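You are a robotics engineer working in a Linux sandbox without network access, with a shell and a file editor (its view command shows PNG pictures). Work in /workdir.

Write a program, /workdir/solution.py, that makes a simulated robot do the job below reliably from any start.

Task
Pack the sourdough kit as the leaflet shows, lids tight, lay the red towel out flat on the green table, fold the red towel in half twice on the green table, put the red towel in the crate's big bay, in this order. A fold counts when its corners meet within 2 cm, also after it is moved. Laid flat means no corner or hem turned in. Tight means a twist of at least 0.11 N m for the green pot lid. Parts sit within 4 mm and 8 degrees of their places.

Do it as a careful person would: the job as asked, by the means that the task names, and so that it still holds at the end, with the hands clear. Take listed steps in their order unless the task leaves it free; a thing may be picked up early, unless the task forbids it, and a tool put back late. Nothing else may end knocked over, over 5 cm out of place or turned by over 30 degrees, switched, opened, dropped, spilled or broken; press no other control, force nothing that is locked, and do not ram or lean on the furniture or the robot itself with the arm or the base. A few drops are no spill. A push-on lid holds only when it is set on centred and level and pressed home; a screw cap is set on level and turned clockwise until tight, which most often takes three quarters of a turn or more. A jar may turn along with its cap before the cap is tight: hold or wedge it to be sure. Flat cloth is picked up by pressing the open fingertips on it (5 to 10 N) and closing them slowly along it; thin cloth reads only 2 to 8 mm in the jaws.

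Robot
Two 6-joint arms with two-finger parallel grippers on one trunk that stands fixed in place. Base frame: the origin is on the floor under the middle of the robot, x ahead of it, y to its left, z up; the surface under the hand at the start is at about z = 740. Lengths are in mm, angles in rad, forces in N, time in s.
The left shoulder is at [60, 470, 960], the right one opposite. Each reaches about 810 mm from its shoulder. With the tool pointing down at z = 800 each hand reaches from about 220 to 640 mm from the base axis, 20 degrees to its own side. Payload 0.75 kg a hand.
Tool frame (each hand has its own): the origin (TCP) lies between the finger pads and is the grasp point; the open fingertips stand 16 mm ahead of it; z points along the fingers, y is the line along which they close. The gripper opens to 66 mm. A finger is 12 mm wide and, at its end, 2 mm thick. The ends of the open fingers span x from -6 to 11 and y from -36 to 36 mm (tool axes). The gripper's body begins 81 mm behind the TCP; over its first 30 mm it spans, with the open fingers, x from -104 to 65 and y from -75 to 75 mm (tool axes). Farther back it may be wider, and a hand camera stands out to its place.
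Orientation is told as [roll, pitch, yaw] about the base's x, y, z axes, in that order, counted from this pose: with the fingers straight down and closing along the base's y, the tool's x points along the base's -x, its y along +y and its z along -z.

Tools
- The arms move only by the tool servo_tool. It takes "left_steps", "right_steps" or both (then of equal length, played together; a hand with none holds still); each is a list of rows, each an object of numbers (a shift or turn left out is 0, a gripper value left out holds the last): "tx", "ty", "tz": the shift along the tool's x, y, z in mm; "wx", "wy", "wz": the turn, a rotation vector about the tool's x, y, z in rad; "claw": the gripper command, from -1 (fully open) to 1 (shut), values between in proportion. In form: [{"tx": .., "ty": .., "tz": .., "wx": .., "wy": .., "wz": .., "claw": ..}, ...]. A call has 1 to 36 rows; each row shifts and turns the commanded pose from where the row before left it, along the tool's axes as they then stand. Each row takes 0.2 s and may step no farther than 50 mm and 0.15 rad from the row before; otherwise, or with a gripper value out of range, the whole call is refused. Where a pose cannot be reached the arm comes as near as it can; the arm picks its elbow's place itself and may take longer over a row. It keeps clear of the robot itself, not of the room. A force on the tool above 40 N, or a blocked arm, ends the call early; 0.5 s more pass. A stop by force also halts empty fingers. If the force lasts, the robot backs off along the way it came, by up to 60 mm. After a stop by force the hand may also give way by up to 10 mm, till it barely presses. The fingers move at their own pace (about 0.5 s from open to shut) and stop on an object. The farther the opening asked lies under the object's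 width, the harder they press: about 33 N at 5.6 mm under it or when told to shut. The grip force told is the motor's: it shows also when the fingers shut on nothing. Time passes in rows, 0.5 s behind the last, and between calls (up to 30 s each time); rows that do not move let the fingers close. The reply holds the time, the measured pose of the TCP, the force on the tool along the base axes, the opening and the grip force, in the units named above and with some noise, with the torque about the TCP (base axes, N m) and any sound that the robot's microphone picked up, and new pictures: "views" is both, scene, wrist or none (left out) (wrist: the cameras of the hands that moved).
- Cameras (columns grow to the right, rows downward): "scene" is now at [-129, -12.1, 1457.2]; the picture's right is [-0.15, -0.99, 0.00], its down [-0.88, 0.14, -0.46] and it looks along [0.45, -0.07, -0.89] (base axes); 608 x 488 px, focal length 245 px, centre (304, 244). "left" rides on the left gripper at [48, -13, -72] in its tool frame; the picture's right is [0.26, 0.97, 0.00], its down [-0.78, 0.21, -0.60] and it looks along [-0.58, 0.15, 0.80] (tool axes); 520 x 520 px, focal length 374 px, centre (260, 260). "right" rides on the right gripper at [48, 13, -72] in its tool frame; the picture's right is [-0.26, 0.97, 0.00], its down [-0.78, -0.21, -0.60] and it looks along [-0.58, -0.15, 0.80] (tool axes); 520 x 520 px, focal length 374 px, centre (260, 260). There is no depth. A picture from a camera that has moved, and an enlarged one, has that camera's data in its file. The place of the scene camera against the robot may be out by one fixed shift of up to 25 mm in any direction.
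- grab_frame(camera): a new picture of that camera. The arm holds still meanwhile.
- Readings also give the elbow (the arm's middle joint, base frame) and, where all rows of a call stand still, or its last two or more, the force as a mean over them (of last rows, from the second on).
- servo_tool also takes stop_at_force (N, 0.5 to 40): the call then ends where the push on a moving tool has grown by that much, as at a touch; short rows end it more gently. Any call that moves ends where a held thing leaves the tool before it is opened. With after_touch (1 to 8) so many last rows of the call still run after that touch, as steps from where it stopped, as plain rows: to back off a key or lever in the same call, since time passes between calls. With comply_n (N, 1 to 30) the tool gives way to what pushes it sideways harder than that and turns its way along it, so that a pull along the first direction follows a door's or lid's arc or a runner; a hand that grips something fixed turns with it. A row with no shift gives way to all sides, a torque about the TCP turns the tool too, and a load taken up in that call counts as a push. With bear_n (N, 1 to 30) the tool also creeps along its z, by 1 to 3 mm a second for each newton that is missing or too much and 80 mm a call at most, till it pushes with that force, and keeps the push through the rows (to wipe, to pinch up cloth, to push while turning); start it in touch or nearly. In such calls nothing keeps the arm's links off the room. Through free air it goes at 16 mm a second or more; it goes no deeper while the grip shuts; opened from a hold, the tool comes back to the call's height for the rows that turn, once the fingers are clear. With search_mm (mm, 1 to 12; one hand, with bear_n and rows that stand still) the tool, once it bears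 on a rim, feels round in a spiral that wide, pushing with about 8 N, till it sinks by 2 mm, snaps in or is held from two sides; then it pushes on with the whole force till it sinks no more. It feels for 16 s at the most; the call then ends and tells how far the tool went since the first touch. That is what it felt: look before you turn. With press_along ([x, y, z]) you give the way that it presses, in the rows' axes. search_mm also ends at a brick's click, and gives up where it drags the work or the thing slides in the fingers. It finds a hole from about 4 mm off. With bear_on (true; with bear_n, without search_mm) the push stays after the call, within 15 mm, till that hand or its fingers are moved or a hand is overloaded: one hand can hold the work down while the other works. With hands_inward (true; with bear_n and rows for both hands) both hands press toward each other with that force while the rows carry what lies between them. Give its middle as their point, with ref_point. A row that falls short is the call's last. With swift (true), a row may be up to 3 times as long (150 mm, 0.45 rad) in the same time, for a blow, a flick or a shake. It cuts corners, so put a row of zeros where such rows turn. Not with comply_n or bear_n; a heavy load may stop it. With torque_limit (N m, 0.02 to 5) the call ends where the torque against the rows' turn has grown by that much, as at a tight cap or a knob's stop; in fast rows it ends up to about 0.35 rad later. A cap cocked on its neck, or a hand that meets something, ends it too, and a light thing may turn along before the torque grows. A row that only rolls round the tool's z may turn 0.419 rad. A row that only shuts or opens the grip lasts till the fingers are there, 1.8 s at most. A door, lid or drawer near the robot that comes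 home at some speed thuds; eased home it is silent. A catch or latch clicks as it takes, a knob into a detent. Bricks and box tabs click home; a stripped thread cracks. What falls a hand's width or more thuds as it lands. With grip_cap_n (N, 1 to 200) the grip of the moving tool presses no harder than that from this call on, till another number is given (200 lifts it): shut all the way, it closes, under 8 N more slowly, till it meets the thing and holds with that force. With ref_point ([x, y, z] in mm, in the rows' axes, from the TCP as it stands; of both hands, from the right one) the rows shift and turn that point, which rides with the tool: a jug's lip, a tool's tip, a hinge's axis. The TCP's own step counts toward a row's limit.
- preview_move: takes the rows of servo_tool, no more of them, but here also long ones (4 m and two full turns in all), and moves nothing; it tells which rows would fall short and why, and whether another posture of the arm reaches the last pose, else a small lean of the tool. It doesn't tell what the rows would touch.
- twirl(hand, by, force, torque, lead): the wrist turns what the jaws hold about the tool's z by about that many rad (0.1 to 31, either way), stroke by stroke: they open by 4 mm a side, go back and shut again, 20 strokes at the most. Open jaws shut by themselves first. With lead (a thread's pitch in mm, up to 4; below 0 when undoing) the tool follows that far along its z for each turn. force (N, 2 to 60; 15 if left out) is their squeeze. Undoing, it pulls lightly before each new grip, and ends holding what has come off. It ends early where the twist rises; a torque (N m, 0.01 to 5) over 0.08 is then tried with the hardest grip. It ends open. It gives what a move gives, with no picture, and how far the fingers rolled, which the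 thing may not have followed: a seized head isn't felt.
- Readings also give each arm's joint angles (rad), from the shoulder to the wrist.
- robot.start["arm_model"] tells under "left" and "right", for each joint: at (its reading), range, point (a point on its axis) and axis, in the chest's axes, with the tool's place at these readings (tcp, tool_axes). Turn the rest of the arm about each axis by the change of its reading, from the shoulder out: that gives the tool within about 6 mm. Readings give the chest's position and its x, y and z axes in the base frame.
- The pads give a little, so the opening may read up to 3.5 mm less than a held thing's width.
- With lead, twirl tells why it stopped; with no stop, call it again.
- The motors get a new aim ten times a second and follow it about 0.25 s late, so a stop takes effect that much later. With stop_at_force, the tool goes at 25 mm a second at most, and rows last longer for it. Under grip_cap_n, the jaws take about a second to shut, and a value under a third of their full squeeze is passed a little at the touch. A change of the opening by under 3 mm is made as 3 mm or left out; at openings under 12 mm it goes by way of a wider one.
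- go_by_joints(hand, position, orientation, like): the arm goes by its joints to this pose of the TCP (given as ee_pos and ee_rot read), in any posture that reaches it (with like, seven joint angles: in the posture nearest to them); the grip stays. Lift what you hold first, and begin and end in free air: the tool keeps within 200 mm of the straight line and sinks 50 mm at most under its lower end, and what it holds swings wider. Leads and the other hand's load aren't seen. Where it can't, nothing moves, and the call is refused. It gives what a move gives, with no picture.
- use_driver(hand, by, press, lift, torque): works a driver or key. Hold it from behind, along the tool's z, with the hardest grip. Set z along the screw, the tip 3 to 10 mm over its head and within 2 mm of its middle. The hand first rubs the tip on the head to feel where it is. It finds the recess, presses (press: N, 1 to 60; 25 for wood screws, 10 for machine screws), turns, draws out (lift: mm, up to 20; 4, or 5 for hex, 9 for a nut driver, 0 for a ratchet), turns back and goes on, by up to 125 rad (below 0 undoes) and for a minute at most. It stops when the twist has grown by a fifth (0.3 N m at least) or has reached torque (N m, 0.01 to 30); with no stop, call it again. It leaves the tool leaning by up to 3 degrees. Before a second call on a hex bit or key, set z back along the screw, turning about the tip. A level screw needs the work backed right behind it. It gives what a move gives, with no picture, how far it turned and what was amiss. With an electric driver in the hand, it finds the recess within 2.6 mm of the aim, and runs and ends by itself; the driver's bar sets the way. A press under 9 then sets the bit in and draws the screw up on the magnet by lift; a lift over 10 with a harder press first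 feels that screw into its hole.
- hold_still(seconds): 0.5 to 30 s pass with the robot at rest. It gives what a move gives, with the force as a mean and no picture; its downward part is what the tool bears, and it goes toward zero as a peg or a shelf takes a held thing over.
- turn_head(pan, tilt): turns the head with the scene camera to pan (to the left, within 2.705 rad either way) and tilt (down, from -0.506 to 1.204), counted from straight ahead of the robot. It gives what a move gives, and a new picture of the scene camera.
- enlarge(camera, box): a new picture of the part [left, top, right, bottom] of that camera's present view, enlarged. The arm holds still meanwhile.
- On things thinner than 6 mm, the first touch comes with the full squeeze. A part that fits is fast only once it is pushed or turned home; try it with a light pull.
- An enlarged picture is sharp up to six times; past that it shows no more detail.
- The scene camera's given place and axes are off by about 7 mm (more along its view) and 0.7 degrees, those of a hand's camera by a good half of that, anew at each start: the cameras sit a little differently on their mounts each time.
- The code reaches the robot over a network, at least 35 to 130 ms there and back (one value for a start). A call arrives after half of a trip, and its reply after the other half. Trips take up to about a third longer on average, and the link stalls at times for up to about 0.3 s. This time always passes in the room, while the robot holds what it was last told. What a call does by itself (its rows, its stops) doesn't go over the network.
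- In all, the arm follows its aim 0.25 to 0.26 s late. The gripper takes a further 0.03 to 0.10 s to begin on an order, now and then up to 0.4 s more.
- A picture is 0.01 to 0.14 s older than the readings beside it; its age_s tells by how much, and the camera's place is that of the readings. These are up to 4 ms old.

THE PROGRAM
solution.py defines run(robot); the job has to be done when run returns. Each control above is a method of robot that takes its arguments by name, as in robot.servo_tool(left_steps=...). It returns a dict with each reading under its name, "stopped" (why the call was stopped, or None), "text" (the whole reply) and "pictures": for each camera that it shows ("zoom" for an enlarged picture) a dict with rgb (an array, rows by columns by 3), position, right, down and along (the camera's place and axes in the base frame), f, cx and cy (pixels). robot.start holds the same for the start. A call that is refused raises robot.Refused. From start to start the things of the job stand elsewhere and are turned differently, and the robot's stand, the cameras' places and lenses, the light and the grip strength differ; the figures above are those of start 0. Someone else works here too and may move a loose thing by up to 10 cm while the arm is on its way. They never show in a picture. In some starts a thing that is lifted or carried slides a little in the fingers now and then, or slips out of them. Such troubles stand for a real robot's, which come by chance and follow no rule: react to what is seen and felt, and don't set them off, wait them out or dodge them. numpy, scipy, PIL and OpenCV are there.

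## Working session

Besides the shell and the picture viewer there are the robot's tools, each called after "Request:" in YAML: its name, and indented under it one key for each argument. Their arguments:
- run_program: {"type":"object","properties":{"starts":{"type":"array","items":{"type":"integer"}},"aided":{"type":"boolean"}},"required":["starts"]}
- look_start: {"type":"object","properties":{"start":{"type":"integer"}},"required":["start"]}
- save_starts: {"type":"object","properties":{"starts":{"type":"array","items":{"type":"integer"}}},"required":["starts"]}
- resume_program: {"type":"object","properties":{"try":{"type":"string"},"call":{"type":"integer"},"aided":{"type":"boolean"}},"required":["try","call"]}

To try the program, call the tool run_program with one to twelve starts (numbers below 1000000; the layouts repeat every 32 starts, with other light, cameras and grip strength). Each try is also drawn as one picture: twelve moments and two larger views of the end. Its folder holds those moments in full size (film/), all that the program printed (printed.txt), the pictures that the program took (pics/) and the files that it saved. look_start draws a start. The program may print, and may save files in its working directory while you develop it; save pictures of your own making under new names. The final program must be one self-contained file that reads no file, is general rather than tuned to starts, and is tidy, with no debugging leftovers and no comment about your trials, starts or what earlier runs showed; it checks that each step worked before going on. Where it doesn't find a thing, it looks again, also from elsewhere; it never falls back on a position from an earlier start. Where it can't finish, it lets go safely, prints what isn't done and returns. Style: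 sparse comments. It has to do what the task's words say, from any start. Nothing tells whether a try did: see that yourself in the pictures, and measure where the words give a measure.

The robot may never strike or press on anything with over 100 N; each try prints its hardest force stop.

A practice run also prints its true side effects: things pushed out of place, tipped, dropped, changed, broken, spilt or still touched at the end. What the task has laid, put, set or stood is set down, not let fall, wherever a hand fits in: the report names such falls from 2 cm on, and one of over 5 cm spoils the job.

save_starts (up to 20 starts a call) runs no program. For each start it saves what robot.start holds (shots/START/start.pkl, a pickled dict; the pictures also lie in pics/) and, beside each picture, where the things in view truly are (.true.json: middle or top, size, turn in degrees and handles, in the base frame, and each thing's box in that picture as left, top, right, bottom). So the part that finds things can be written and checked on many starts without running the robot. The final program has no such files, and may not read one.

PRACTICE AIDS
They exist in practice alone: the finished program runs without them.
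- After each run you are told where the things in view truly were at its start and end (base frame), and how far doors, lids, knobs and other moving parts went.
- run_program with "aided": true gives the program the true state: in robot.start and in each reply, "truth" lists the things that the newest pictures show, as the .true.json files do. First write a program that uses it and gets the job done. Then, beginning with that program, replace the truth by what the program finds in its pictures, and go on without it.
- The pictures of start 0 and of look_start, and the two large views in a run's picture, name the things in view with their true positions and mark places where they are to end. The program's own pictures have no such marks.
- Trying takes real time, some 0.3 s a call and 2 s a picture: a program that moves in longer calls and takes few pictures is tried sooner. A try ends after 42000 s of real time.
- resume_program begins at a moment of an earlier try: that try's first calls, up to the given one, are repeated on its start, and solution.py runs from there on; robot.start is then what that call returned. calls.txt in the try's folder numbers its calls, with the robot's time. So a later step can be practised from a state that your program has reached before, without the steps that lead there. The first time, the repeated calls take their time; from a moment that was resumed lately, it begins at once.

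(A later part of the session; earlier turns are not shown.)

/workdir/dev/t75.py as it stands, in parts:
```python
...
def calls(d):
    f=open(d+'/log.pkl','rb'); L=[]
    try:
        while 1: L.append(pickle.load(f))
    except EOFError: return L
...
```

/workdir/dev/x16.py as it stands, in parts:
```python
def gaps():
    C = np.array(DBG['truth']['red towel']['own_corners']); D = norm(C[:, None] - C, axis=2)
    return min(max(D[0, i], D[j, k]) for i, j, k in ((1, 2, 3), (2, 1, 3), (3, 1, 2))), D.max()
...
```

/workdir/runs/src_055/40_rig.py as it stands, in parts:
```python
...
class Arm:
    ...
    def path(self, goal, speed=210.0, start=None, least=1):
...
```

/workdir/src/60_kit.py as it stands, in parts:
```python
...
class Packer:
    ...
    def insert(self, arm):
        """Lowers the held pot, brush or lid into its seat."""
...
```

Request:
run_program:
  starts: [130,133,136,139,142,145,148,151,154,157,160,163]

```text
start 130: the program ran to its end; ended at 4244 s after 2590 calls; force stops 0; side effects: none; picture: runs/055_start130/film.png
truly, at the start (base frame, mm): sourdough kit crate middle [602.0, -340.0, 758.0], turned -119.0 degrees; starter pot middle [514.0, 232.0, 771.0], turned 154.0 degrees; flour pot middle [348.0, 358.0, 768.0], turned -118.0 degrees; seed pot middle [606.0, 86.0, 765.0], turned -117.0 degrees; salt pot middle [610.0, 406.0, 762.0], turned -74.0 degrees; round flour brush middle [424.0, 236.0, 768.0], turned 0.0 degrees; small bowl scraper middle [533.0, 440.0, 776.0], turned -112.0 degrees; green pot lid middle [603.0, 278.0, 747.0], turned 161.0 degrees; yellow pot lid middle [488.0, 96.0, 747.0], turned -158.0 degrees; purple pot lid middle [507.0, 334.0, 747.0], turned -180.0 degrees; blue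 pot lid middle [320.0, 178.0, 747.0], turned -120.0 degrees; red towel middle [410.0, -37.0, 758.0], its own corners [[470.0, 22.0, 741.0], [540.0, -83.0, 752.0], [350.0, -58.0, 741.0], [351.0, 77.0, 741.0]], 29% lying open; green table top [600.0, -20.0, 740.0], turned -90.0 degrees; crate's big bay top [656.0, -370.0, 745.0], turned -119.0 degrees; scraper rest middle [533.0, 440.0, 749.0], turned -112.0 degrees; sourdough kit leaflet middle [779.0, 267.0, 873.0], turned -91.0 degrees
truly, at the end (base frame, mm): sourdough kit crate middle [459.0, -437.0, 758.0], turned -9.0 degrees; starter pot middle [356.0, -584.0, 776.0], turned 133.0 degrees; flour pot middle [432.0, -596.0, 773.0], turned -83.0 degrees; seed pot middle [509.0, -609.0, 770.0], turned -81.0 degrees; salt pot middle [519.0, -543.0, 767.0], turned -72.0 degrees; round flour brush middle [362.0, -517.0, 773.0], turned 35.0 degrees; small bowl scraper middle [445.0, -529.0, 775.0], turned -9.0 degrees; green pot lid middle [356.0, -584.0, 804.0], turned -68.0 degrees; yellow pot lid middle [432.0, -596.0, 798.0], turned -151.0 degrees; purple pot lid middle [509.0, -609.0, 792.0], turned 156.0 degrees; blue pot lid middle [519.0, -543.0, 786.0], turned -57.0 degrees; red towel middle [530.0, 10.0, 749.0], its own corners [[343.0, 77.0, 746.0], [607.0, 217.0, 749.0], [415.0, -78.0, 742.0], [577.0, -134.0, 766.0]], 48% lying open; green table top [600.0, -20.0, 740.0], turned -90.0 degrees; crate's big bay top [469.0, -376.0, 745.0], turned -9.0 degrees; scraper rest middle [531.0, 437.0, 749.0], turned -112.0 degrees
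Not done: the towel is not folded and put away (the towel does not lie flat).

start 133: the program ran to its end; ended at 4188 s after 2519 calls; force stops 0; side effects: none; picture: runs/055_start133/film.png
truly, at the start (base frame, mm): sourdough kit crate middle [478.0, -492.0, 758.0], turned -89.0 degrees; starter pot middle [485.0, 62.0, 771.0], turned 122.0 degrees; flour pot middle [667.0, -205.0, 768.0], turned 166.0 degrees; seed pot middle [453.0, -22.0, 765.0], turned 79.0 degrees; salt pot middle [280.0, 84.0, 762.0], turned -31.0 degrees; round flour brush middle [544.0, 327.0, 768.0], turned -80.0 degrees; small bowl scraper middle [353.0, 211.0, 776.0], turned -56.0 degrees; green pot lid middle [266.0, 176.0, 747.0], turned 6.0 degrees; yellow pot lid middle [447.0, 311.0, 747.0], turned 174.0 degrees; purple pot lid middle [353.0, 354.0, 747.0], turned -138.0 degrees; blue pot lid middle [382.0, 122.0, 747.0], turned -69.0 degrees; red towel middle [356.0, -183.0, 758.0], its own corners [[409.0, -142.0, 741.0], [472.0, -243.0, 754.0], [276.0, -189.0, 741.0], [297.0, -80.0, 741.0]], 25% lying open; green table top [550.0, -170.0, 740.0], turned -90.0 degrees; crate's big bay top [540.0, -491.0, 745.0], turned -89.0 degrees; scraper rest middle [353.0, 211.0, 749.0], turned -56.0 degrees; sourdough kit leaflet middle [736.0, 170.0, 873.0], turned -82.0 degrees
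truly, at the end (base frame, mm): sourdough kit crate middle [473.0, -485.0, 758.0], turned -12.0 degrees; starter pot middle [364.0, -627.0, 776.0], turned 55.0 degrees; flour pot middle [440.0, -641.0, 773.0], turned -101.0 degrees; seed pot middle [516.0, -658.0, 770.0], turned 127.0 degrees; salt pot middle [529.0, -593.0, 767.0], turned 3.0 degrees; round flour brush middle [372.0, -560.0, 773.0], turned -16.0 degrees; small bowl scraper middle [452.0, -576.0, 775.0], turned 168.0 degrees; green pot lid middle [364.0, -627.0, 804.0], turned 70.0 degrees; yellow pot lid middle [440.0, -641.0, 798.0], turned 161.0 degrees; purple pot lid middle [516.0, -658.0, 792.0], turned -120.0 degrees; blue pot lid middle [529.0, -593.0, 786.0], turned -22.0 degrees; red towel middle [506.0, -103.0, 750.0], its own corners [[603.0, -105.0, 744.0], [477.0, -48.0, 767.0], [337.0, -22.0, 752.0], [478.0, -70.0, 745.0]], 33% lying open; green table top [550.0, -170.0, 740.0], turned -90.0 degrees; crate's big bay top [486.0, -424.0, 745.0], turned -12.0 degrees
Not done: the towel is not folded and put away (the towel does not lie flat).

start 136: the program ran to its end; ended at 3258 s after 2011 calls; force stops 1, the hardest at 40 N; side effects: none; picture: runs/055_start136/film.png
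truly, at the start (base frame, mm): sourdough kit crate middle [599.0, -342.0, 758.0], turned 177.0 degrees; starter pot middle [485.0, 340.0, 771.0], turned -82.0 degrees; flour pot middle [532.0, -10.0, 768.0], turned -88.0 degrees; seed pot middle [508.0, 230.0, 765.0], turned -36.0 degrees; salt pot middle [465.0, 74.0, 762.0], turned -63.0 degrees; round flour brush middle [553.0, 134.0, 768.0], turned -136.0 degrees; small bowl scraper middle [402.0, 276.0, 776.0], turned -67.0 degrees; green pot lid middle [271.0, 423.0, 747.0], turned 40.0 degrees; yellow pot lid middle [298.0, 165.0, 747.0], turned -15.0 degrees; purple pot lid middle [571.0, 352.0, 747.0], turned -26.0 degrees; blue pot lid middle [501.0, 445.0, 747.0], turned 119.0 degrees; red towel middle [380.0, -68.0, 759.0], its own corners [[431.0, -19.0, 741.0], [500.0, -116.0, 741.0], [301.0, -77.0, 741.0], [285.0, 45.0, 751.0]], 27% lying open; green table top [550.0, -70.0, 740.0], turned -90.0 degrees; crate's big bay top [596.0, -404.0, 745.0], turned 177.0 degrees; scraper rest middle [402.0, 276.0, 749.0], turned -67.0 degrees
truly, at the end (base frame, mm): sourdough kit crate middle [468.0, -431.0, 758.0], turned 25.0 degrees; starter pot middle [466.0, -610.0, 776.0], turned 94.0 degrees; flour pot middle [537.0, -577.0, 773.0], turned 71.0 degrees; seed pot middle [608.0, -544.0, 770.0], turned -147.0 degrees; salt pot middle [579.0, -485.0, 767.0], turned -113.0 degrees; round flour brush middle [435.0, -553.0, 773.0], turned -20.0 degrees; small bowl scraper middle [509.0, -516.0, 775.0], turned -155.0 degrees; green pot lid middle [466.0, -610.0, 804.0], turned -145.0 degrees; yellow pot lid middle [537.0, -577.0, 798.0], turned 41.0 degrees; purple pot lid middle [608.0, -544.0, 792.0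], turned 57.0 degrees; blue pot lid middle [579.0, -485.0, 786.0], turned 175.0 degrees; red towel middle [439.0, -358.0, 749.0], its own corners [[326.0, -299.0, 749.0], [329.0, -302.0, 746.0], [326.0, -300.0, 751.0], [333.0, -296.0, 750.0]], 26% lying open; green table top [550.0, -70.0, 740.0], turned -90.0 degrees; crate's big bay top [442.0, -375.0, 745.0], turned 25.0 degrees; scraper rest middle [403.0, 274.0, 749.0], turned -67.0 degrees
Done: the kit is packed, and the folded towel lies in the bay.

start 139: the program ran to its end; ended at 4479 s after 2741 calls; force stops 0; side effects: none; picture: runs/055_start139/film.png
truly, at the start (base frame, mm): sourdough kit crate middle [722.0, -288.0, 758.0], turned -143.0 degrees; starter pot middle [570.0, 463.0, 771.0], turned -125.0 degrees; flour pot middle [460.0, 553.0, 768.0], turned 88.0 degrees; seed pot middle [589.0, 576.0, 765.0], turned 176.0 degrees; salt pot middle [583.0, 272.0, 762.0], turned 130.0 degrees; round flour brush middle [508.0, 181.0, 768.0], turned 80.0 degrees; small bowl scraper middle [498.0, 305.0, 776.0], turned -110.0 degrees; green pot lid middle [412.0, 402.0, 747.0], turned -19.0 degrees; yellow pot lid middle [363.0, 191.0, 747.0], turned 36.0 degrees; purple pot lid middle [370.0, 497.0, 747.0], turned 50.0 degrees; blue pot lid middle [367.0, 288.0, 747.0], turned 13.0 degrees; red towel middle [480.0, 32.0, 759.0], its own corners [[531.0, 81.0, 741.0], [600.0, -16.0, 741.0], [401.0, 23.0, 741.0], [385.0, 145.0, 751.0]], 27% lying open; green table top [650.0, 30.0, 740.0], turned -90.0 degrees; crate's big bay top [760.0, -338.0, 745.0], turned -143.0 degrees; scraper rest middle [498.0, 305.0, 749.0], turned -110.0 degrees
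truly, at the end (base frame, mm): sourdough kit crate middle [511.0, -412.0, 758.0], turned -1.0 degrees; starter pot middle [428.0, -571.0, 776.0], turned -166.0 degrees; flour pot middle [506.0, -574.0, 773.0], turned -138.0 degrees; seed pot middle [584.0, -575.0, 770.0], turned -113.0 degrees; salt pot middle [585.0, -509.0, 767.0], turned -60.0 degrees; round flour brush middle [425.0, -505.0, 773.0], turned -161.0 degrees; small bowl scraper middle [507.0, -506.0, 775.0], turned 179.0 degrees; green pot lid middle [428.0, -571.0, 804.0], turned 139.0 degrees; yellow pot lid middle [506.0, -574.0, 798.0], turned 179.0 degrees; purple pot lid middle [584.0, -575.0, 792.0], turned 178.0 degrees; blue pot lid middle [585.0, -509.0, 786.0], turned 162.0 degrees; red towel middle [566.0, -25.0, 749.0], its own corners [[544.0, 215.0, 751.0], [514.0, -46.0, 749.0], [436.0, -215.0, 741.0], [562.0, -131.0, 774.0]], 29% lying open; green table top [650.0, 30.0, 740.0], turned -90.0 degrees; crate's big bay top [512.0, -350.0, 745.0], turned -1.0 degrees
Not done: the towel is not folded and put away (the towel does not lie flat).

start 142: the program ran to its end; ended at 4144 s after 2656 calls; force stops 0; side effects: none; picture: runs/055_start142/film.png
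truly, at the start (base frame, mm): sourdough kit crate middle [533.0, -249.0, 758.0], turned 106.0 degrees; starter pot middle [410.0, 528.0, 771.0], turned -30.0 degrees; flour pot middle [666.0, 341.0, 768.0], turned -68.0 degrees; seed pot middle [610.0, 205.0, 765.0], turned -128.0 degrees; salt pot middle [410.0, 261.0, 762.0], turned -25.0 degrees; round flour brush middle [473.0, 168.0, 768.0], turned -22.0 degrees; small bowl scraper middle [498.0, 427.0, 776.0], turned -117.0 degrees; green pot lid middle [407.0, 407.0, 747.0], turned -116.0 degrees; yellow pot lid middle [573.0, 306.0, 747.0], turned -132.0 degrees; purple pot lid middle [506.0, 518.0, 747.0], turned -146.0 degrees; blue pot lid middle [336.0, 192.0, 747.0], turned 119.0 degrees; red towel middle [431.0, 15.0, 759.0], its own corners [[496.0, 45.0, 741.0], [542.0, -48.0, 754.0], [368.0, 11.0, 741.0], [378.0, 126.0, 741.0]], 26% lying open; green table top [600.0, 30.0, 740.0], turned -90.0 degrees; crate's big bay top [473.0, -267.0, 745.0], turned 106.0 degrees; scraper rest middle [498.0, 427.0, 749.0], turned -117.0 degrees
truly, at the end (base frame, mm): sourdough kit crate middle [493.0, -409.0, 758.0], turned -2.0 degrees; starter pot middle [409.0, -566.0, 776.0], turned 19.0 degrees; flour pot middle [488.0, -571.0, 773.0], turned 140.0 degrees; seed pot middle [566.0, -573.0, 770.0], turned 94.0 degrees; salt pot middle [567.0, -507.0, 767.0], turned -176.0 degrees; round flour brush middle [408.0, -500.0, 773.0], turned 110.0 degrees; small bowl scraper middle [491.0, -501.0, 775.0], turned -2.0 degrees; green pot lid middle [409.0, -566.0, 804.0], turned -113.0 degrees; yellow pot lid middle [488.0, -571.0, 798.0], turned 25.0 degrees; purple pot lid middle [566.0, -573.0, 792.0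], turned -44.0 degrees; blue pot lid middle [567.0, -507.0, 786.0], turned -62.0 degrees; red towel middle [443.0, 132.0, 743.0], its own corners [[585.0, -17.0, 755.0], [599.0, -11.0, 741.0], [445.0, 346.0, 745.0], [429.0, 338.0, 746.0]], 51% lying open; green table top [600.0, 30.0, 740.0], turned -90.0 degrees; crate's big bay top [495.0, -347.0, 745.0], turned -2.0 degrees; scraper rest middle [500.0, 427.0, 749.0], turned -116.0 degrees
Not done: the towel is not folded and put away (the first fold is uneven).

start 145: the program ran to its end; ended at 988 s after 529 calls; force stops 0; side effects: none; picture: runs/055_start145/film.png
truly, at the start (base frame, mm): sourdough kit crate middle [538.0, -290.0, 758.0], turned -88.0 degrees; starter pot middle [318.0, 254.0, 771.0], turned 114.0 degrees; flour pot middle [637.0, 368.0, 768.0], turned 13.0 degrees; seed pot middle [595.0, 39.0, 765.0], turned 173.0 degrees; salt pot middle [571.0, 286.0, 762.0], turned 51.0 degrees; round flour brush middle [351.0, 125.0, 768.0], turned -95.0 degrees; small bowl scraper middle [474.0, 306.0, 776.0], turned -65.0 degrees; green pot lid middle [402.0, 438.0, 747.0], turned 161.0 degrees; yellow pot lid middle [607.0, 142.0, 747.0], turned -109.0 degrees; purple pot lid middle [499.0, 463.0, 747.0], turned -120.0 degrees; blue pot lid middle [499.0, 392.0, 747.0], turned -79.0 degrees; red towel middle [430.0, -18.0, 759.0], its own corners [[481.0, 31.0, 741.0], [550.0, -66.0, 741.0], [351.0, -27.0, 741.0], [335.0, 95.0, 751.0]], 27% lying open; green table top [600.0, -20.0, 740.0], turned -90.0 degrees; crate's big bay top [600.0, -288.0, 745.0], turned -88.0 degrees; scraper rest middle [474.0, 306.0, 749.0], turned -65.0 degrees
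truly, at the end (base frame, mm): sourdough kit crate middle [538.0, -290.0, 758.0], turned -88.0 degrees; starter pot middle [318.0, 254.0, 771.0], turned 114.0 degrees; flour pot middle [637.0, 368.0, 768.0], turned 13.0 degrees; seed pot middle [595.0, 39.0, 765.0], turned 173.0 degrees; salt pot middle [571.0, 286.0, 762.0], turned 51.0 degrees; round flour brush middle [344.0, -53.0, 761.0], turned -55.0 degrees; small bowl scraper middle [445.0, -295.0, 775.0], turned 92.0 degrees; green pot lid middle [402.0, 438.0, 747.0], turned 161.0 degrees; yellow pot lid middle [607.0, 142.0, 747.0], turned -109.0 degrees; purple pot lid middle [499.0, 463.0, 747.0], turned -120.0 degrees; blue pot lid middle [499.0, 392.0, 747.0], turned -79.0 degrees; red towel middle [429.0, -18.0, 756.0], its own corners [[483.0, 37.0, 741.0], [550.0, -66.0, 741.0], [348.0, -29.0, 741.0], [334.0, 96.0, 750.0]], 27% lying open; green table top [600.0, -20.0, 740.0], turned -90.0 degrees; crate's big bay top [600.0, -288.0, 745.0], turned -88.0 degrees; scraper rest middle [471.0, 305.0, 749.0], turned -64.0 degrees
Not done: the kit is not packed, and the towel is not folded and put away (not packed: brush, green pot, yellow pot, purple pot, blue pot, green lid, yellow lid, purple lid, blue lid).

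start 148: the program ran to its end; ended at 2448 s after 2457 calls; force stops 1, the hardest at 40 N; side effects: none; picture: runs/055_start148/film.png
truly, at the start (base frame, mm): sourdough kit crate middle [578.0, -406.0, 758.0], turned 146.0 degrees; starter pot middle [315.0, 317.0, 771.0], turned 136.0 degrees; flour pot middle [517.0, 103.0, 768.0], turned -97.0 degrees; seed pot middle [413.0, 65.0, 765.0], turned -48.0 degrees; salt pot middle [497.0, 358.0, 762.0], turned -58.0 degrees; round flour brush middle [470.0, 446.0, 768.0], turned -178.0 degrees; small bowl scraper middle [429.0, 330.0, 776.0], turned -83.0 degrees; green pot lid middle [646.0, 212.0, 747.0], turned 117.0 degrees; yellow pot lid middle [606.0, -120.0, 747.0], turned 149.0 degrees; purple pot lid middle [545.0, 268.0, 747.0], turned -104.0 degrees; blue pot lid middle [411.0, 138.0, 747.0], turned -32.0 degrees; red towel middle [430.0, -68.0, 759.0], its own corners [[481.0, -19.0, 741.0], [550.0, -116.0, 741.0], [351.0, -77.0, 741.0], [335.0, 45.0, 751.0]], 27% lying open; green table top [600.0, -70.0, 740.0], turned -90.0 degrees; crate's big bay top [543.0, -458.0, 745.0], turned 146.0 degrees; scraper rest middle [429.0, 330.0, 749.0], turned -83.0 degrees
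truly, at the end (base frame, mm): sourdough kit crate middle [431.0, -456.0, 758.0], turned 150.0 degrees; starter pot middle [579.0, -355.0, 776.0], turned 61.0 degrees; flour pot middle [298.0, 61.0, 768.0], turned -128.0 degrees; seed pot middle [413.0, 65.0, 765.0], turned -48.0 degrees; salt pot middle [497.0, 358.0, 762.0], turned -58.0 degrees; round flour brush middle [549.0, -415.0, 773.0], turned 109.0 degrees; small bowl scraper middle [481.0, -357.0, 765.0], turned 156.0 degrees; green pot lid middle [646.0, 212.0, 747.0], turned 117.0 degrees; yellow pot lid middle [606.0, -120.0, 747.0], turned 149.0 degrees; purple pot lid middle [545.0, 268.0, 747.0], turned -104.0 degrees; blue pot lid middle [411.0, 138.0, 747.0], turned -32.0 degrees; red towel middle [430.0, -68.0, 759.0], its own corners [[481.0, -19.0, 741.0], [550.0, -116.0, 741.0], [351.0, -77.0, 741.0], [335.0, 45.0, 751.0]], 27% lying open; green table top [600.0, -70.0, 740.0], turned -90.0 degrees; crate's big bay top [400.0, -509.0, 745.0], turned 150.0 degrees; scraper rest middle [428.0, 330.0, 749.0], turned -83.0 degrees
Not done: the kit is not packed, and the towel is not folded and put away (not packed: yellow pot, purple pot, blue pot, green lid, yellow lid, purple lid, blue lid).

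start 151: the program ran to its end; ended at 1390 s after 1055 calls; force stops 0; side effects: none; picture: runs/055_start151/film.png
truly, at the start (base frame, mm): sourdough kit crate middle [525.0, -359.0, 758.0], turned -53.0 degrees; starter pot middle [595.0, 266.0, 771.0], turned 128.0 degrees; flour pot middle [504.0, 412.0, 768.0], turned 4.0 degrees; seed pot middle [534.0, 490.0, 765.0], turned -32.0 degrees; salt pot middle [538.0, 162.0, 762.0], turned -4.0 degrees; round flour brush middle [616.0, 120.0, 768.0], turned -81.0 degrees; small bowl scraper middle [478.0, 302.0, 776.0], turned -93.0 degrees; green pot lid middle [344.0, 444.0, 747.0], turned 95.0 degrees; yellow pot lid middle [396.0, 114.0, 747.0], turned 91.0 degrees; purple pot lid middle [433.0, 449.0, 747.0], turned 112.0 degrees; blue pot lid middle [324.0, 135.0, 747.0], turned -18.0 degrees; red towel middle [473.0, 12.0, 759.0], its own corners [[527.0, 66.0, 741.0], [595.0, -30.0, 744.0], [402.0, -1.0, 741.0], [389.0, 127.0, 760.0]], 27% lying open; green table top [600.0, -20.0, 740.0], turned -90.0 degrees; crate's big bay top [575.0, -321.0, 745.0], turned -53.0 degrees; scraper rest middle [478.0, 302.0, 749.0], turned -93.0 degrees
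truly, at the end (base frame, mm): sourdough kit crate middle [525.0, -359.0, 758.0], turned -53.0 degrees; starter pot middle [351.0, -393.0, 776.0], turned -150.0 degrees; flour pot middle [397.0, -455.0, 773.0], turned -172.0 degrees; seed pot middle [443.0, -518.0, 770.0], turned 138.0 degrees; salt pot middle [496.0, -477.0, 767.0], turned -176.0 degrees; round flour brush middle [401.0, -359.0, 778.0], turned -170.0 degrees; small bowl scraper middle [451.0, -415.0, 775.0], turned 127.0 degrees; green pot lid middle [351.0, -393.0, 804.0], turned -142.0 degrees; yellow pot lid middle [307.0, -89.0, 747.0], turned 11.0 degrees; purple pot lid middle [433.0, 449.0, 747.0], turned 112.0 degrees; blue pot lid middle [324.0, 135.0, 747.0], turned -18.0 degrees; red towel middle [374.0, -201.0, 757.0], its own corners [[300.0, -188.0, 741.0], [466.0, -82.0, 743.0], [308.0, -204.0, 741.0], [291.0, -56.0, 743.0]], 32% lying open; green table top [600.0, -20.0, 740.0], turned -90.0 degrees; crate's big bay top [575.0, -321.0, 745.0], turned -53.0 degrees; scraper rest middle [479.0, 302.0, 749.0], turned -94.0 degrees
Not done: the kit is not packed, and the towel is not folded and put away (not packed: yellow lid, purple lid, blue lid).

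start 154: the program ran to its end; ended at 4155 s after 2662 calls; force stops 3, the hardest at 42 N; side effects: none; picture: runs/055_start154/film.png
truly, at the start (base frame, mm): sourdough kit crate middle [566.0, -245.0, 758.0], turned -86.0 degrees; starter pot middle [607.0, 327.0, 771.0], turned -58.0 degrees; flour pot middle [366.0, 523.0, 768.0], turned -79.0 degrees; seed pot middle [584.0, 413.0, 765.0], turned 137.0 degrees; salt pot middle [597.0, 526.0, 762.0], turned 94.0 degrees; round flour brush middle [503.0, 427.0, 768.0], turned -22.0 degrees; small bowl scraper middle [405.0, 389.0, 776.0], turned -120.0 degrees; green pot lid middle [282.0, 252.0, 747.0], turned 25.0 degrees; yellow pot lid middle [307.0, 389.0, 747.0], turned -119.0 degrees; purple pot lid middle [287.0, 573.0, 747.0], turned 26.0 degrees; blue pot lid middle [477.0, 281.0, 747.0], turned -48.0 degrees; red towel middle [380.0, 32.0, 759.0], its own corners [[431.0, 81.0, 741.0], [500.0, -16.0, 741.0], [301.0, 23.0, 741.0], [285.0, 145.0, 751.0]], 27% lying open; green table top [550.0, 30.0, 740.0], turned -90.0 degrees; crate's big bay top [628.0, -241.0, 745.0], turned -86.0 degrees; scraper rest middle [405.0, 389.0, 749.0], turned -120.0 degrees
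truly, at the end (base frame, mm): sourdough kit crate middle [486.0, -424.0, 758.0], turned 0.0 degrees; starter pot middle [408.0, -584.0, 776.0], turned -33.0 degrees; flour pot middle [486.0, -585.0, 773.0], turned 71.0 degrees; seed pot middle [563.0, -584.0, 770.0], turned 136.0 degrees; salt pot middle [563.0, -520.0, 767.0], turned -13.0 degrees; round flour brush middle [403.0, -518.0, 773.0], turned 91.0 degrees; small bowl scraper middle [486.0, -517.0, 775.0], turned 180.0 degrees; green pot lid middle [408.0, -584.0, 804.0], turned -86.0 degrees; yellow pot lid middle [486.0, -585.0, 798.0], turned 15.0 degrees; purple pot lid middle [563.0, -584.0, 792.0], turned -178.0 degrees; blue pot lid middle [563.0, -520.0, 786.0], turned -63.0 degrees; red towel middle [543.0, 45.0, 752.0], its own corners [[568.0, 199.0, 741.0], [597.0, 205.0, 771.0], [572.0, -148.0, 743.0], [373.0, -60.0, 744.0]], 45% lying open; green table top [550.0, 30.0, 740.0], turned -90.0 degrees; crate's big bay top [486.0, -362.0, 745.0], turned 0.0 degrees; scraper rest middle [408.0, 389.0, 749.0], turned -120.0 degrees
Not done: the towel is not folded and put away (the towel does not lie flat).

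start 157: the program ran to its end; ended at 4144 s after 2822 calls; force stops 1, the hardest at 40 N; side effects: none; picture: runs/055_start157/film.png
truly, at the start (base frame, mm): sourdough kit crate middle [492.0, -303.0, 758.0], turned -151.0 degrees; starter pot middle [447.0, 445.0, 771.0], turned 110.0 degrees; flour pot middle [605.0, 98.0, 768.0], turned -58.0 degrees; seed pot middle [615.0, 204.0, 765.0], turned 168.0 degrees; salt pot middle [507.0, 214.0, 762.0], turned -85.0 degrees; round flour brush middle [540.0, 381.0, 768.0], turned 80.0 degrees; small bowl scraper middle [349.0, 444.0, 776.0], turned -103.0 degrees; green pot lid middle [382.0, 249.0, 747.0], turned -48.0 degrees; yellow pot lid middle [575.0, 291.0, 747.0], turned 76.0 degrees; purple pot lid middle [560.0, 512.0, 747.0], turned -1.0 degrees; blue pot lid middle [253.0, 206.0, 747.0], turned 34.0 degrees; red towel middle [395.0, 42.0, 758.0], its own corners [[436.0, 90.0, 741.0], [504.0, -11.0, 747.0], [303.0, 23.0, 741.0], [316.0, 138.0, 747.0]], 24% lying open; green table top [550.0, 30.0, 740.0], turned -90.0 degrees; crate's big bay top [522.0, -357.0, 745.0], turned -151.0 degrees; scraper rest middle [349.0, 444.0, 749.0], turned -103.0 degrees
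truly, at the end (base frame, mm): sourdough kit crate middle [494.0, -425.0, 758.0], turned -6.0 degrees; starter pot middle [400.0, -576.0, 776.0], turned 146.0 degrees; flour pot middle [476.0, -585.0, 773.0], turned 42.0 degrees; seed pot middle [554.0, -592.0, 770.0], turned -125.0 degrees; salt pot middle [561.0, -528.0, 767.0], turned 103.0 degrees; round flour brush middle [402.0, -510.0, 773.0], turned -91.0 degrees; small bowl scraper middle [485.0, -518.0, 775.0], turned -6.0 degrees; green pot lid middle [400.0, -576.0, 804.0], turned -10.0 degrees; yellow pot lid middle [476.0, -585.0, 798.0], turned -6.0 degrees; purple pot lid middle [554.0, -592.0, 792.0], turned 98.0 degrees; blue pot lid middle [561.0, -528.0, 786.0], turned -138.0 degrees; red towel middle [464.0, 33.0, 753.0], its own corners [[255.0, 9.0, 766.0], [365.0, -61.0, 752.0], [572.0, 153.0, 746.0], [486.0, 57.0, 741.0]], 28% lying open; green table top [550.0, 30.0, 740.0], turned -90.0 degrees; crate's big bay top [500.0, -363.0, 745.0], turned -6.0 degrees; scraper rest middle [348.0, 444.0, 749.0], turned -102.0 degrees
Not done: the towel is not folded and put away (the towel does not lie flat).

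start 160: the program ran to its end; ended at 3820 s after 2414 calls; force stops 0; side effects: none; picture: runs/055_start160/film.png
truly, at the start (base frame, mm): sourdough kit crate middle [567.0, -420.0, 758.0], turned -146.0 degrees; starter pot middle [504.0, 285.0, 771.0], turned 110.0 degrees; flour pot middle [333.0, 466.0, 768.0], turned -43.0 degrees; seed pot middle [601.0, 205.0, 765.0], turned 9.0 degrees; salt pot middle [330.0, 351.0, 762.0], turned -121.0 degrees; round flour brush middle [403.0, 417.0, 768.0], turned -93.0 degrees; small bowl scraper middle [411.0, 307.0, 776.0], turned -72.0 degrees; green pot lid middle [308.0, 278.0, 747.0], turned 84.0 degrees; yellow pot lid middle [496.0, 99.0, 747.0], turned 173.0 degrees; purple pot lid middle [533.0, 443.0, 747.0], turned -25.0 degrees; blue pot lid middle [357.0, 114.0, 747.0], turned 46.0 degrees; red towel middle [414.0, -28.0, 757.0], its own corners [[471.0, 8.0, 741.0], [531.0, -96.0, 743.0], [353.0, -21.0, 748.0], [348.0, 95.0, 752.0]], 26% lying open; green table top [600.0, -70.0, 740.0], turned -90.0 degrees; crate's big bay top [601.0, -472.0, 745.0], turned -146.0 degrees; scraper rest middle [411.0, 307.0, 749.0], turned -72.0 degrees
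truly, at the end (base frame, mm): sourdough kit crate middle [458.0, -497.0, 758.0], turned -11.0 degrees; starter pot middle [352.0, -641.0, 776.0], turned 71.0 degrees; flour pot middle [428.0, -655.0, 773.0], turned -84.0 degrees; seed pot middle [504.0, -670.0, 770.0], turned 43.0 degrees; salt pot middle [517.0, -605.0, 767.0], turned -12.0 degrees; round flour brush middle [360.0, -575.0, 773.0], turned -30.0 degrees; small bowl scraper middle [442.0, -588.0, 775.0], turned 169.0 degrees; green pot lid middle [352.0, -641.0, 804.0], turned -1.0 degrees; yellow pot lid middle [428.0, -655.0, 798.0], turned -170.0 degrees; purple pot lid middle [504.0, -670.0, 792.0], turned 69.0 degrees; blue pot lid middle [517.0, -605.0, 786.0], turned 156.0 degrees; red towel middle [453.0, 132.0, 743.0], its own corners [[437.0, 347.0, 746.0], [448.0, 339.0, 746.0], [609.0, -14.0, 743.0], [606.0, -4.0, 745.0]], 51% lying open; green table top [600.0, -70.0, 740.0], turned -90.0 degrees; crate's big bay top [470.0, -437.0, 745.0], turned -11.0 degrees; scraper rest middle [415.0, 301.0, 752.0], turned -74.0 degrees
Not done: the towel is not folded and put away (the first fold is uneven).

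start 163: the program ran to its end; ended at 2954 s after 1814 calls; force stops 0; side effects: none; picture: runs/055_start163/film.png
truly, at the start (base frame, mm): sourdough kit crate middle [553.0, -454.0, 758.0], turned -15.0 degrees; starter pot middle [492.0, 58.0, 771.0], turned -172.0 degrees; flour pot middle [417.0, 151.0, 768.0], turned -70.0 degrees; seed pot middle [634.0, 300.0, 765.0], turned -140.0 degrees; salt pot middle [343.0, 327.0, 762.0], turned -47.0 degrees; round flour brush middle [576.0, 410.0, 768.0], turned -9.0 degrees; small bowl scraper middle [324.0, 230.0, 776.0], turned -57.0 degrees; green pot lid middle [390.0, 41.0, 747.0], turned -91.0 degrees; yellow pot lid middle [670.0, -132.0, 747.0], turned 71.0 degrees; purple pot lid middle [652.0, 188.0, 747.0], turned -23.0 degrees; blue pot lid middle [312.0, 136.0, 747.0], turned 120.0 degrees; red towel middle [430.0, -118.0, 759.0], its own corners [[481.0, -69.0, 741.0], [550.0, -166.0, 741.0], [351.0, -127.0, 741.0], [335.0, -5.0, 751.0]], 27% lying open; green table top [600.0, -120.0, 740.0], turned -90.0 degrees; crate's big bay top [569.0, -394.0, 745.0], turned -15.0 degrees; scraper rest middle [324.0, 230.0, 749.0], turned -57.0 degrees
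truly, at the end (base frame, mm): sourdough kit crate middle [489.0, -466.0, 758.0], turned -8.0 degrees; starter pot middle [389.0, -616.0, 776.0], turned 91.0 degrees; flour pot middle [468.0, -625.0, 773.0], turned -122.0 degrees; seed pot middle [545.0, -636.0, 770.0], turned 138.0 degrees; salt pot middle [555.0, -570.0, 767.0], turned -112.0 degrees; round flour brush middle [395.0, -549.0, 773.0], turned -92.0 degrees; small bowl scraper middle [477.0, -557.0, 775.0], turned -7.0 degrees; green pot lid middle [389.0, -616.0, 804.0], turned -21.0 degrees; yellow pot lid middle [468.0, -625.0, 798.0], turned 94.0 degrees; purple pot lid middle [545.0, -636.0, 792.0], turned -136.0 degrees; blue pot lid middle [555.0, -570.0, 786.0], turned 23.0 degrees; red towel middle [514.0, -395.0, 751.0], its own corners [[449.0, -300.0, 756.0], [471.0, -286.0, 751.0], [448.0, -276.0, 748.0], [445.0, -292.0, 746.0]], 26% lying open; green table top [600.0, -120.0, 740.0], turned -90.0 degrees; crate's big bay top [497.0, -404.0, 745.0], turned -8.0 degrees
Done: the kit is packed, and the folded towel lies in the bay.
```

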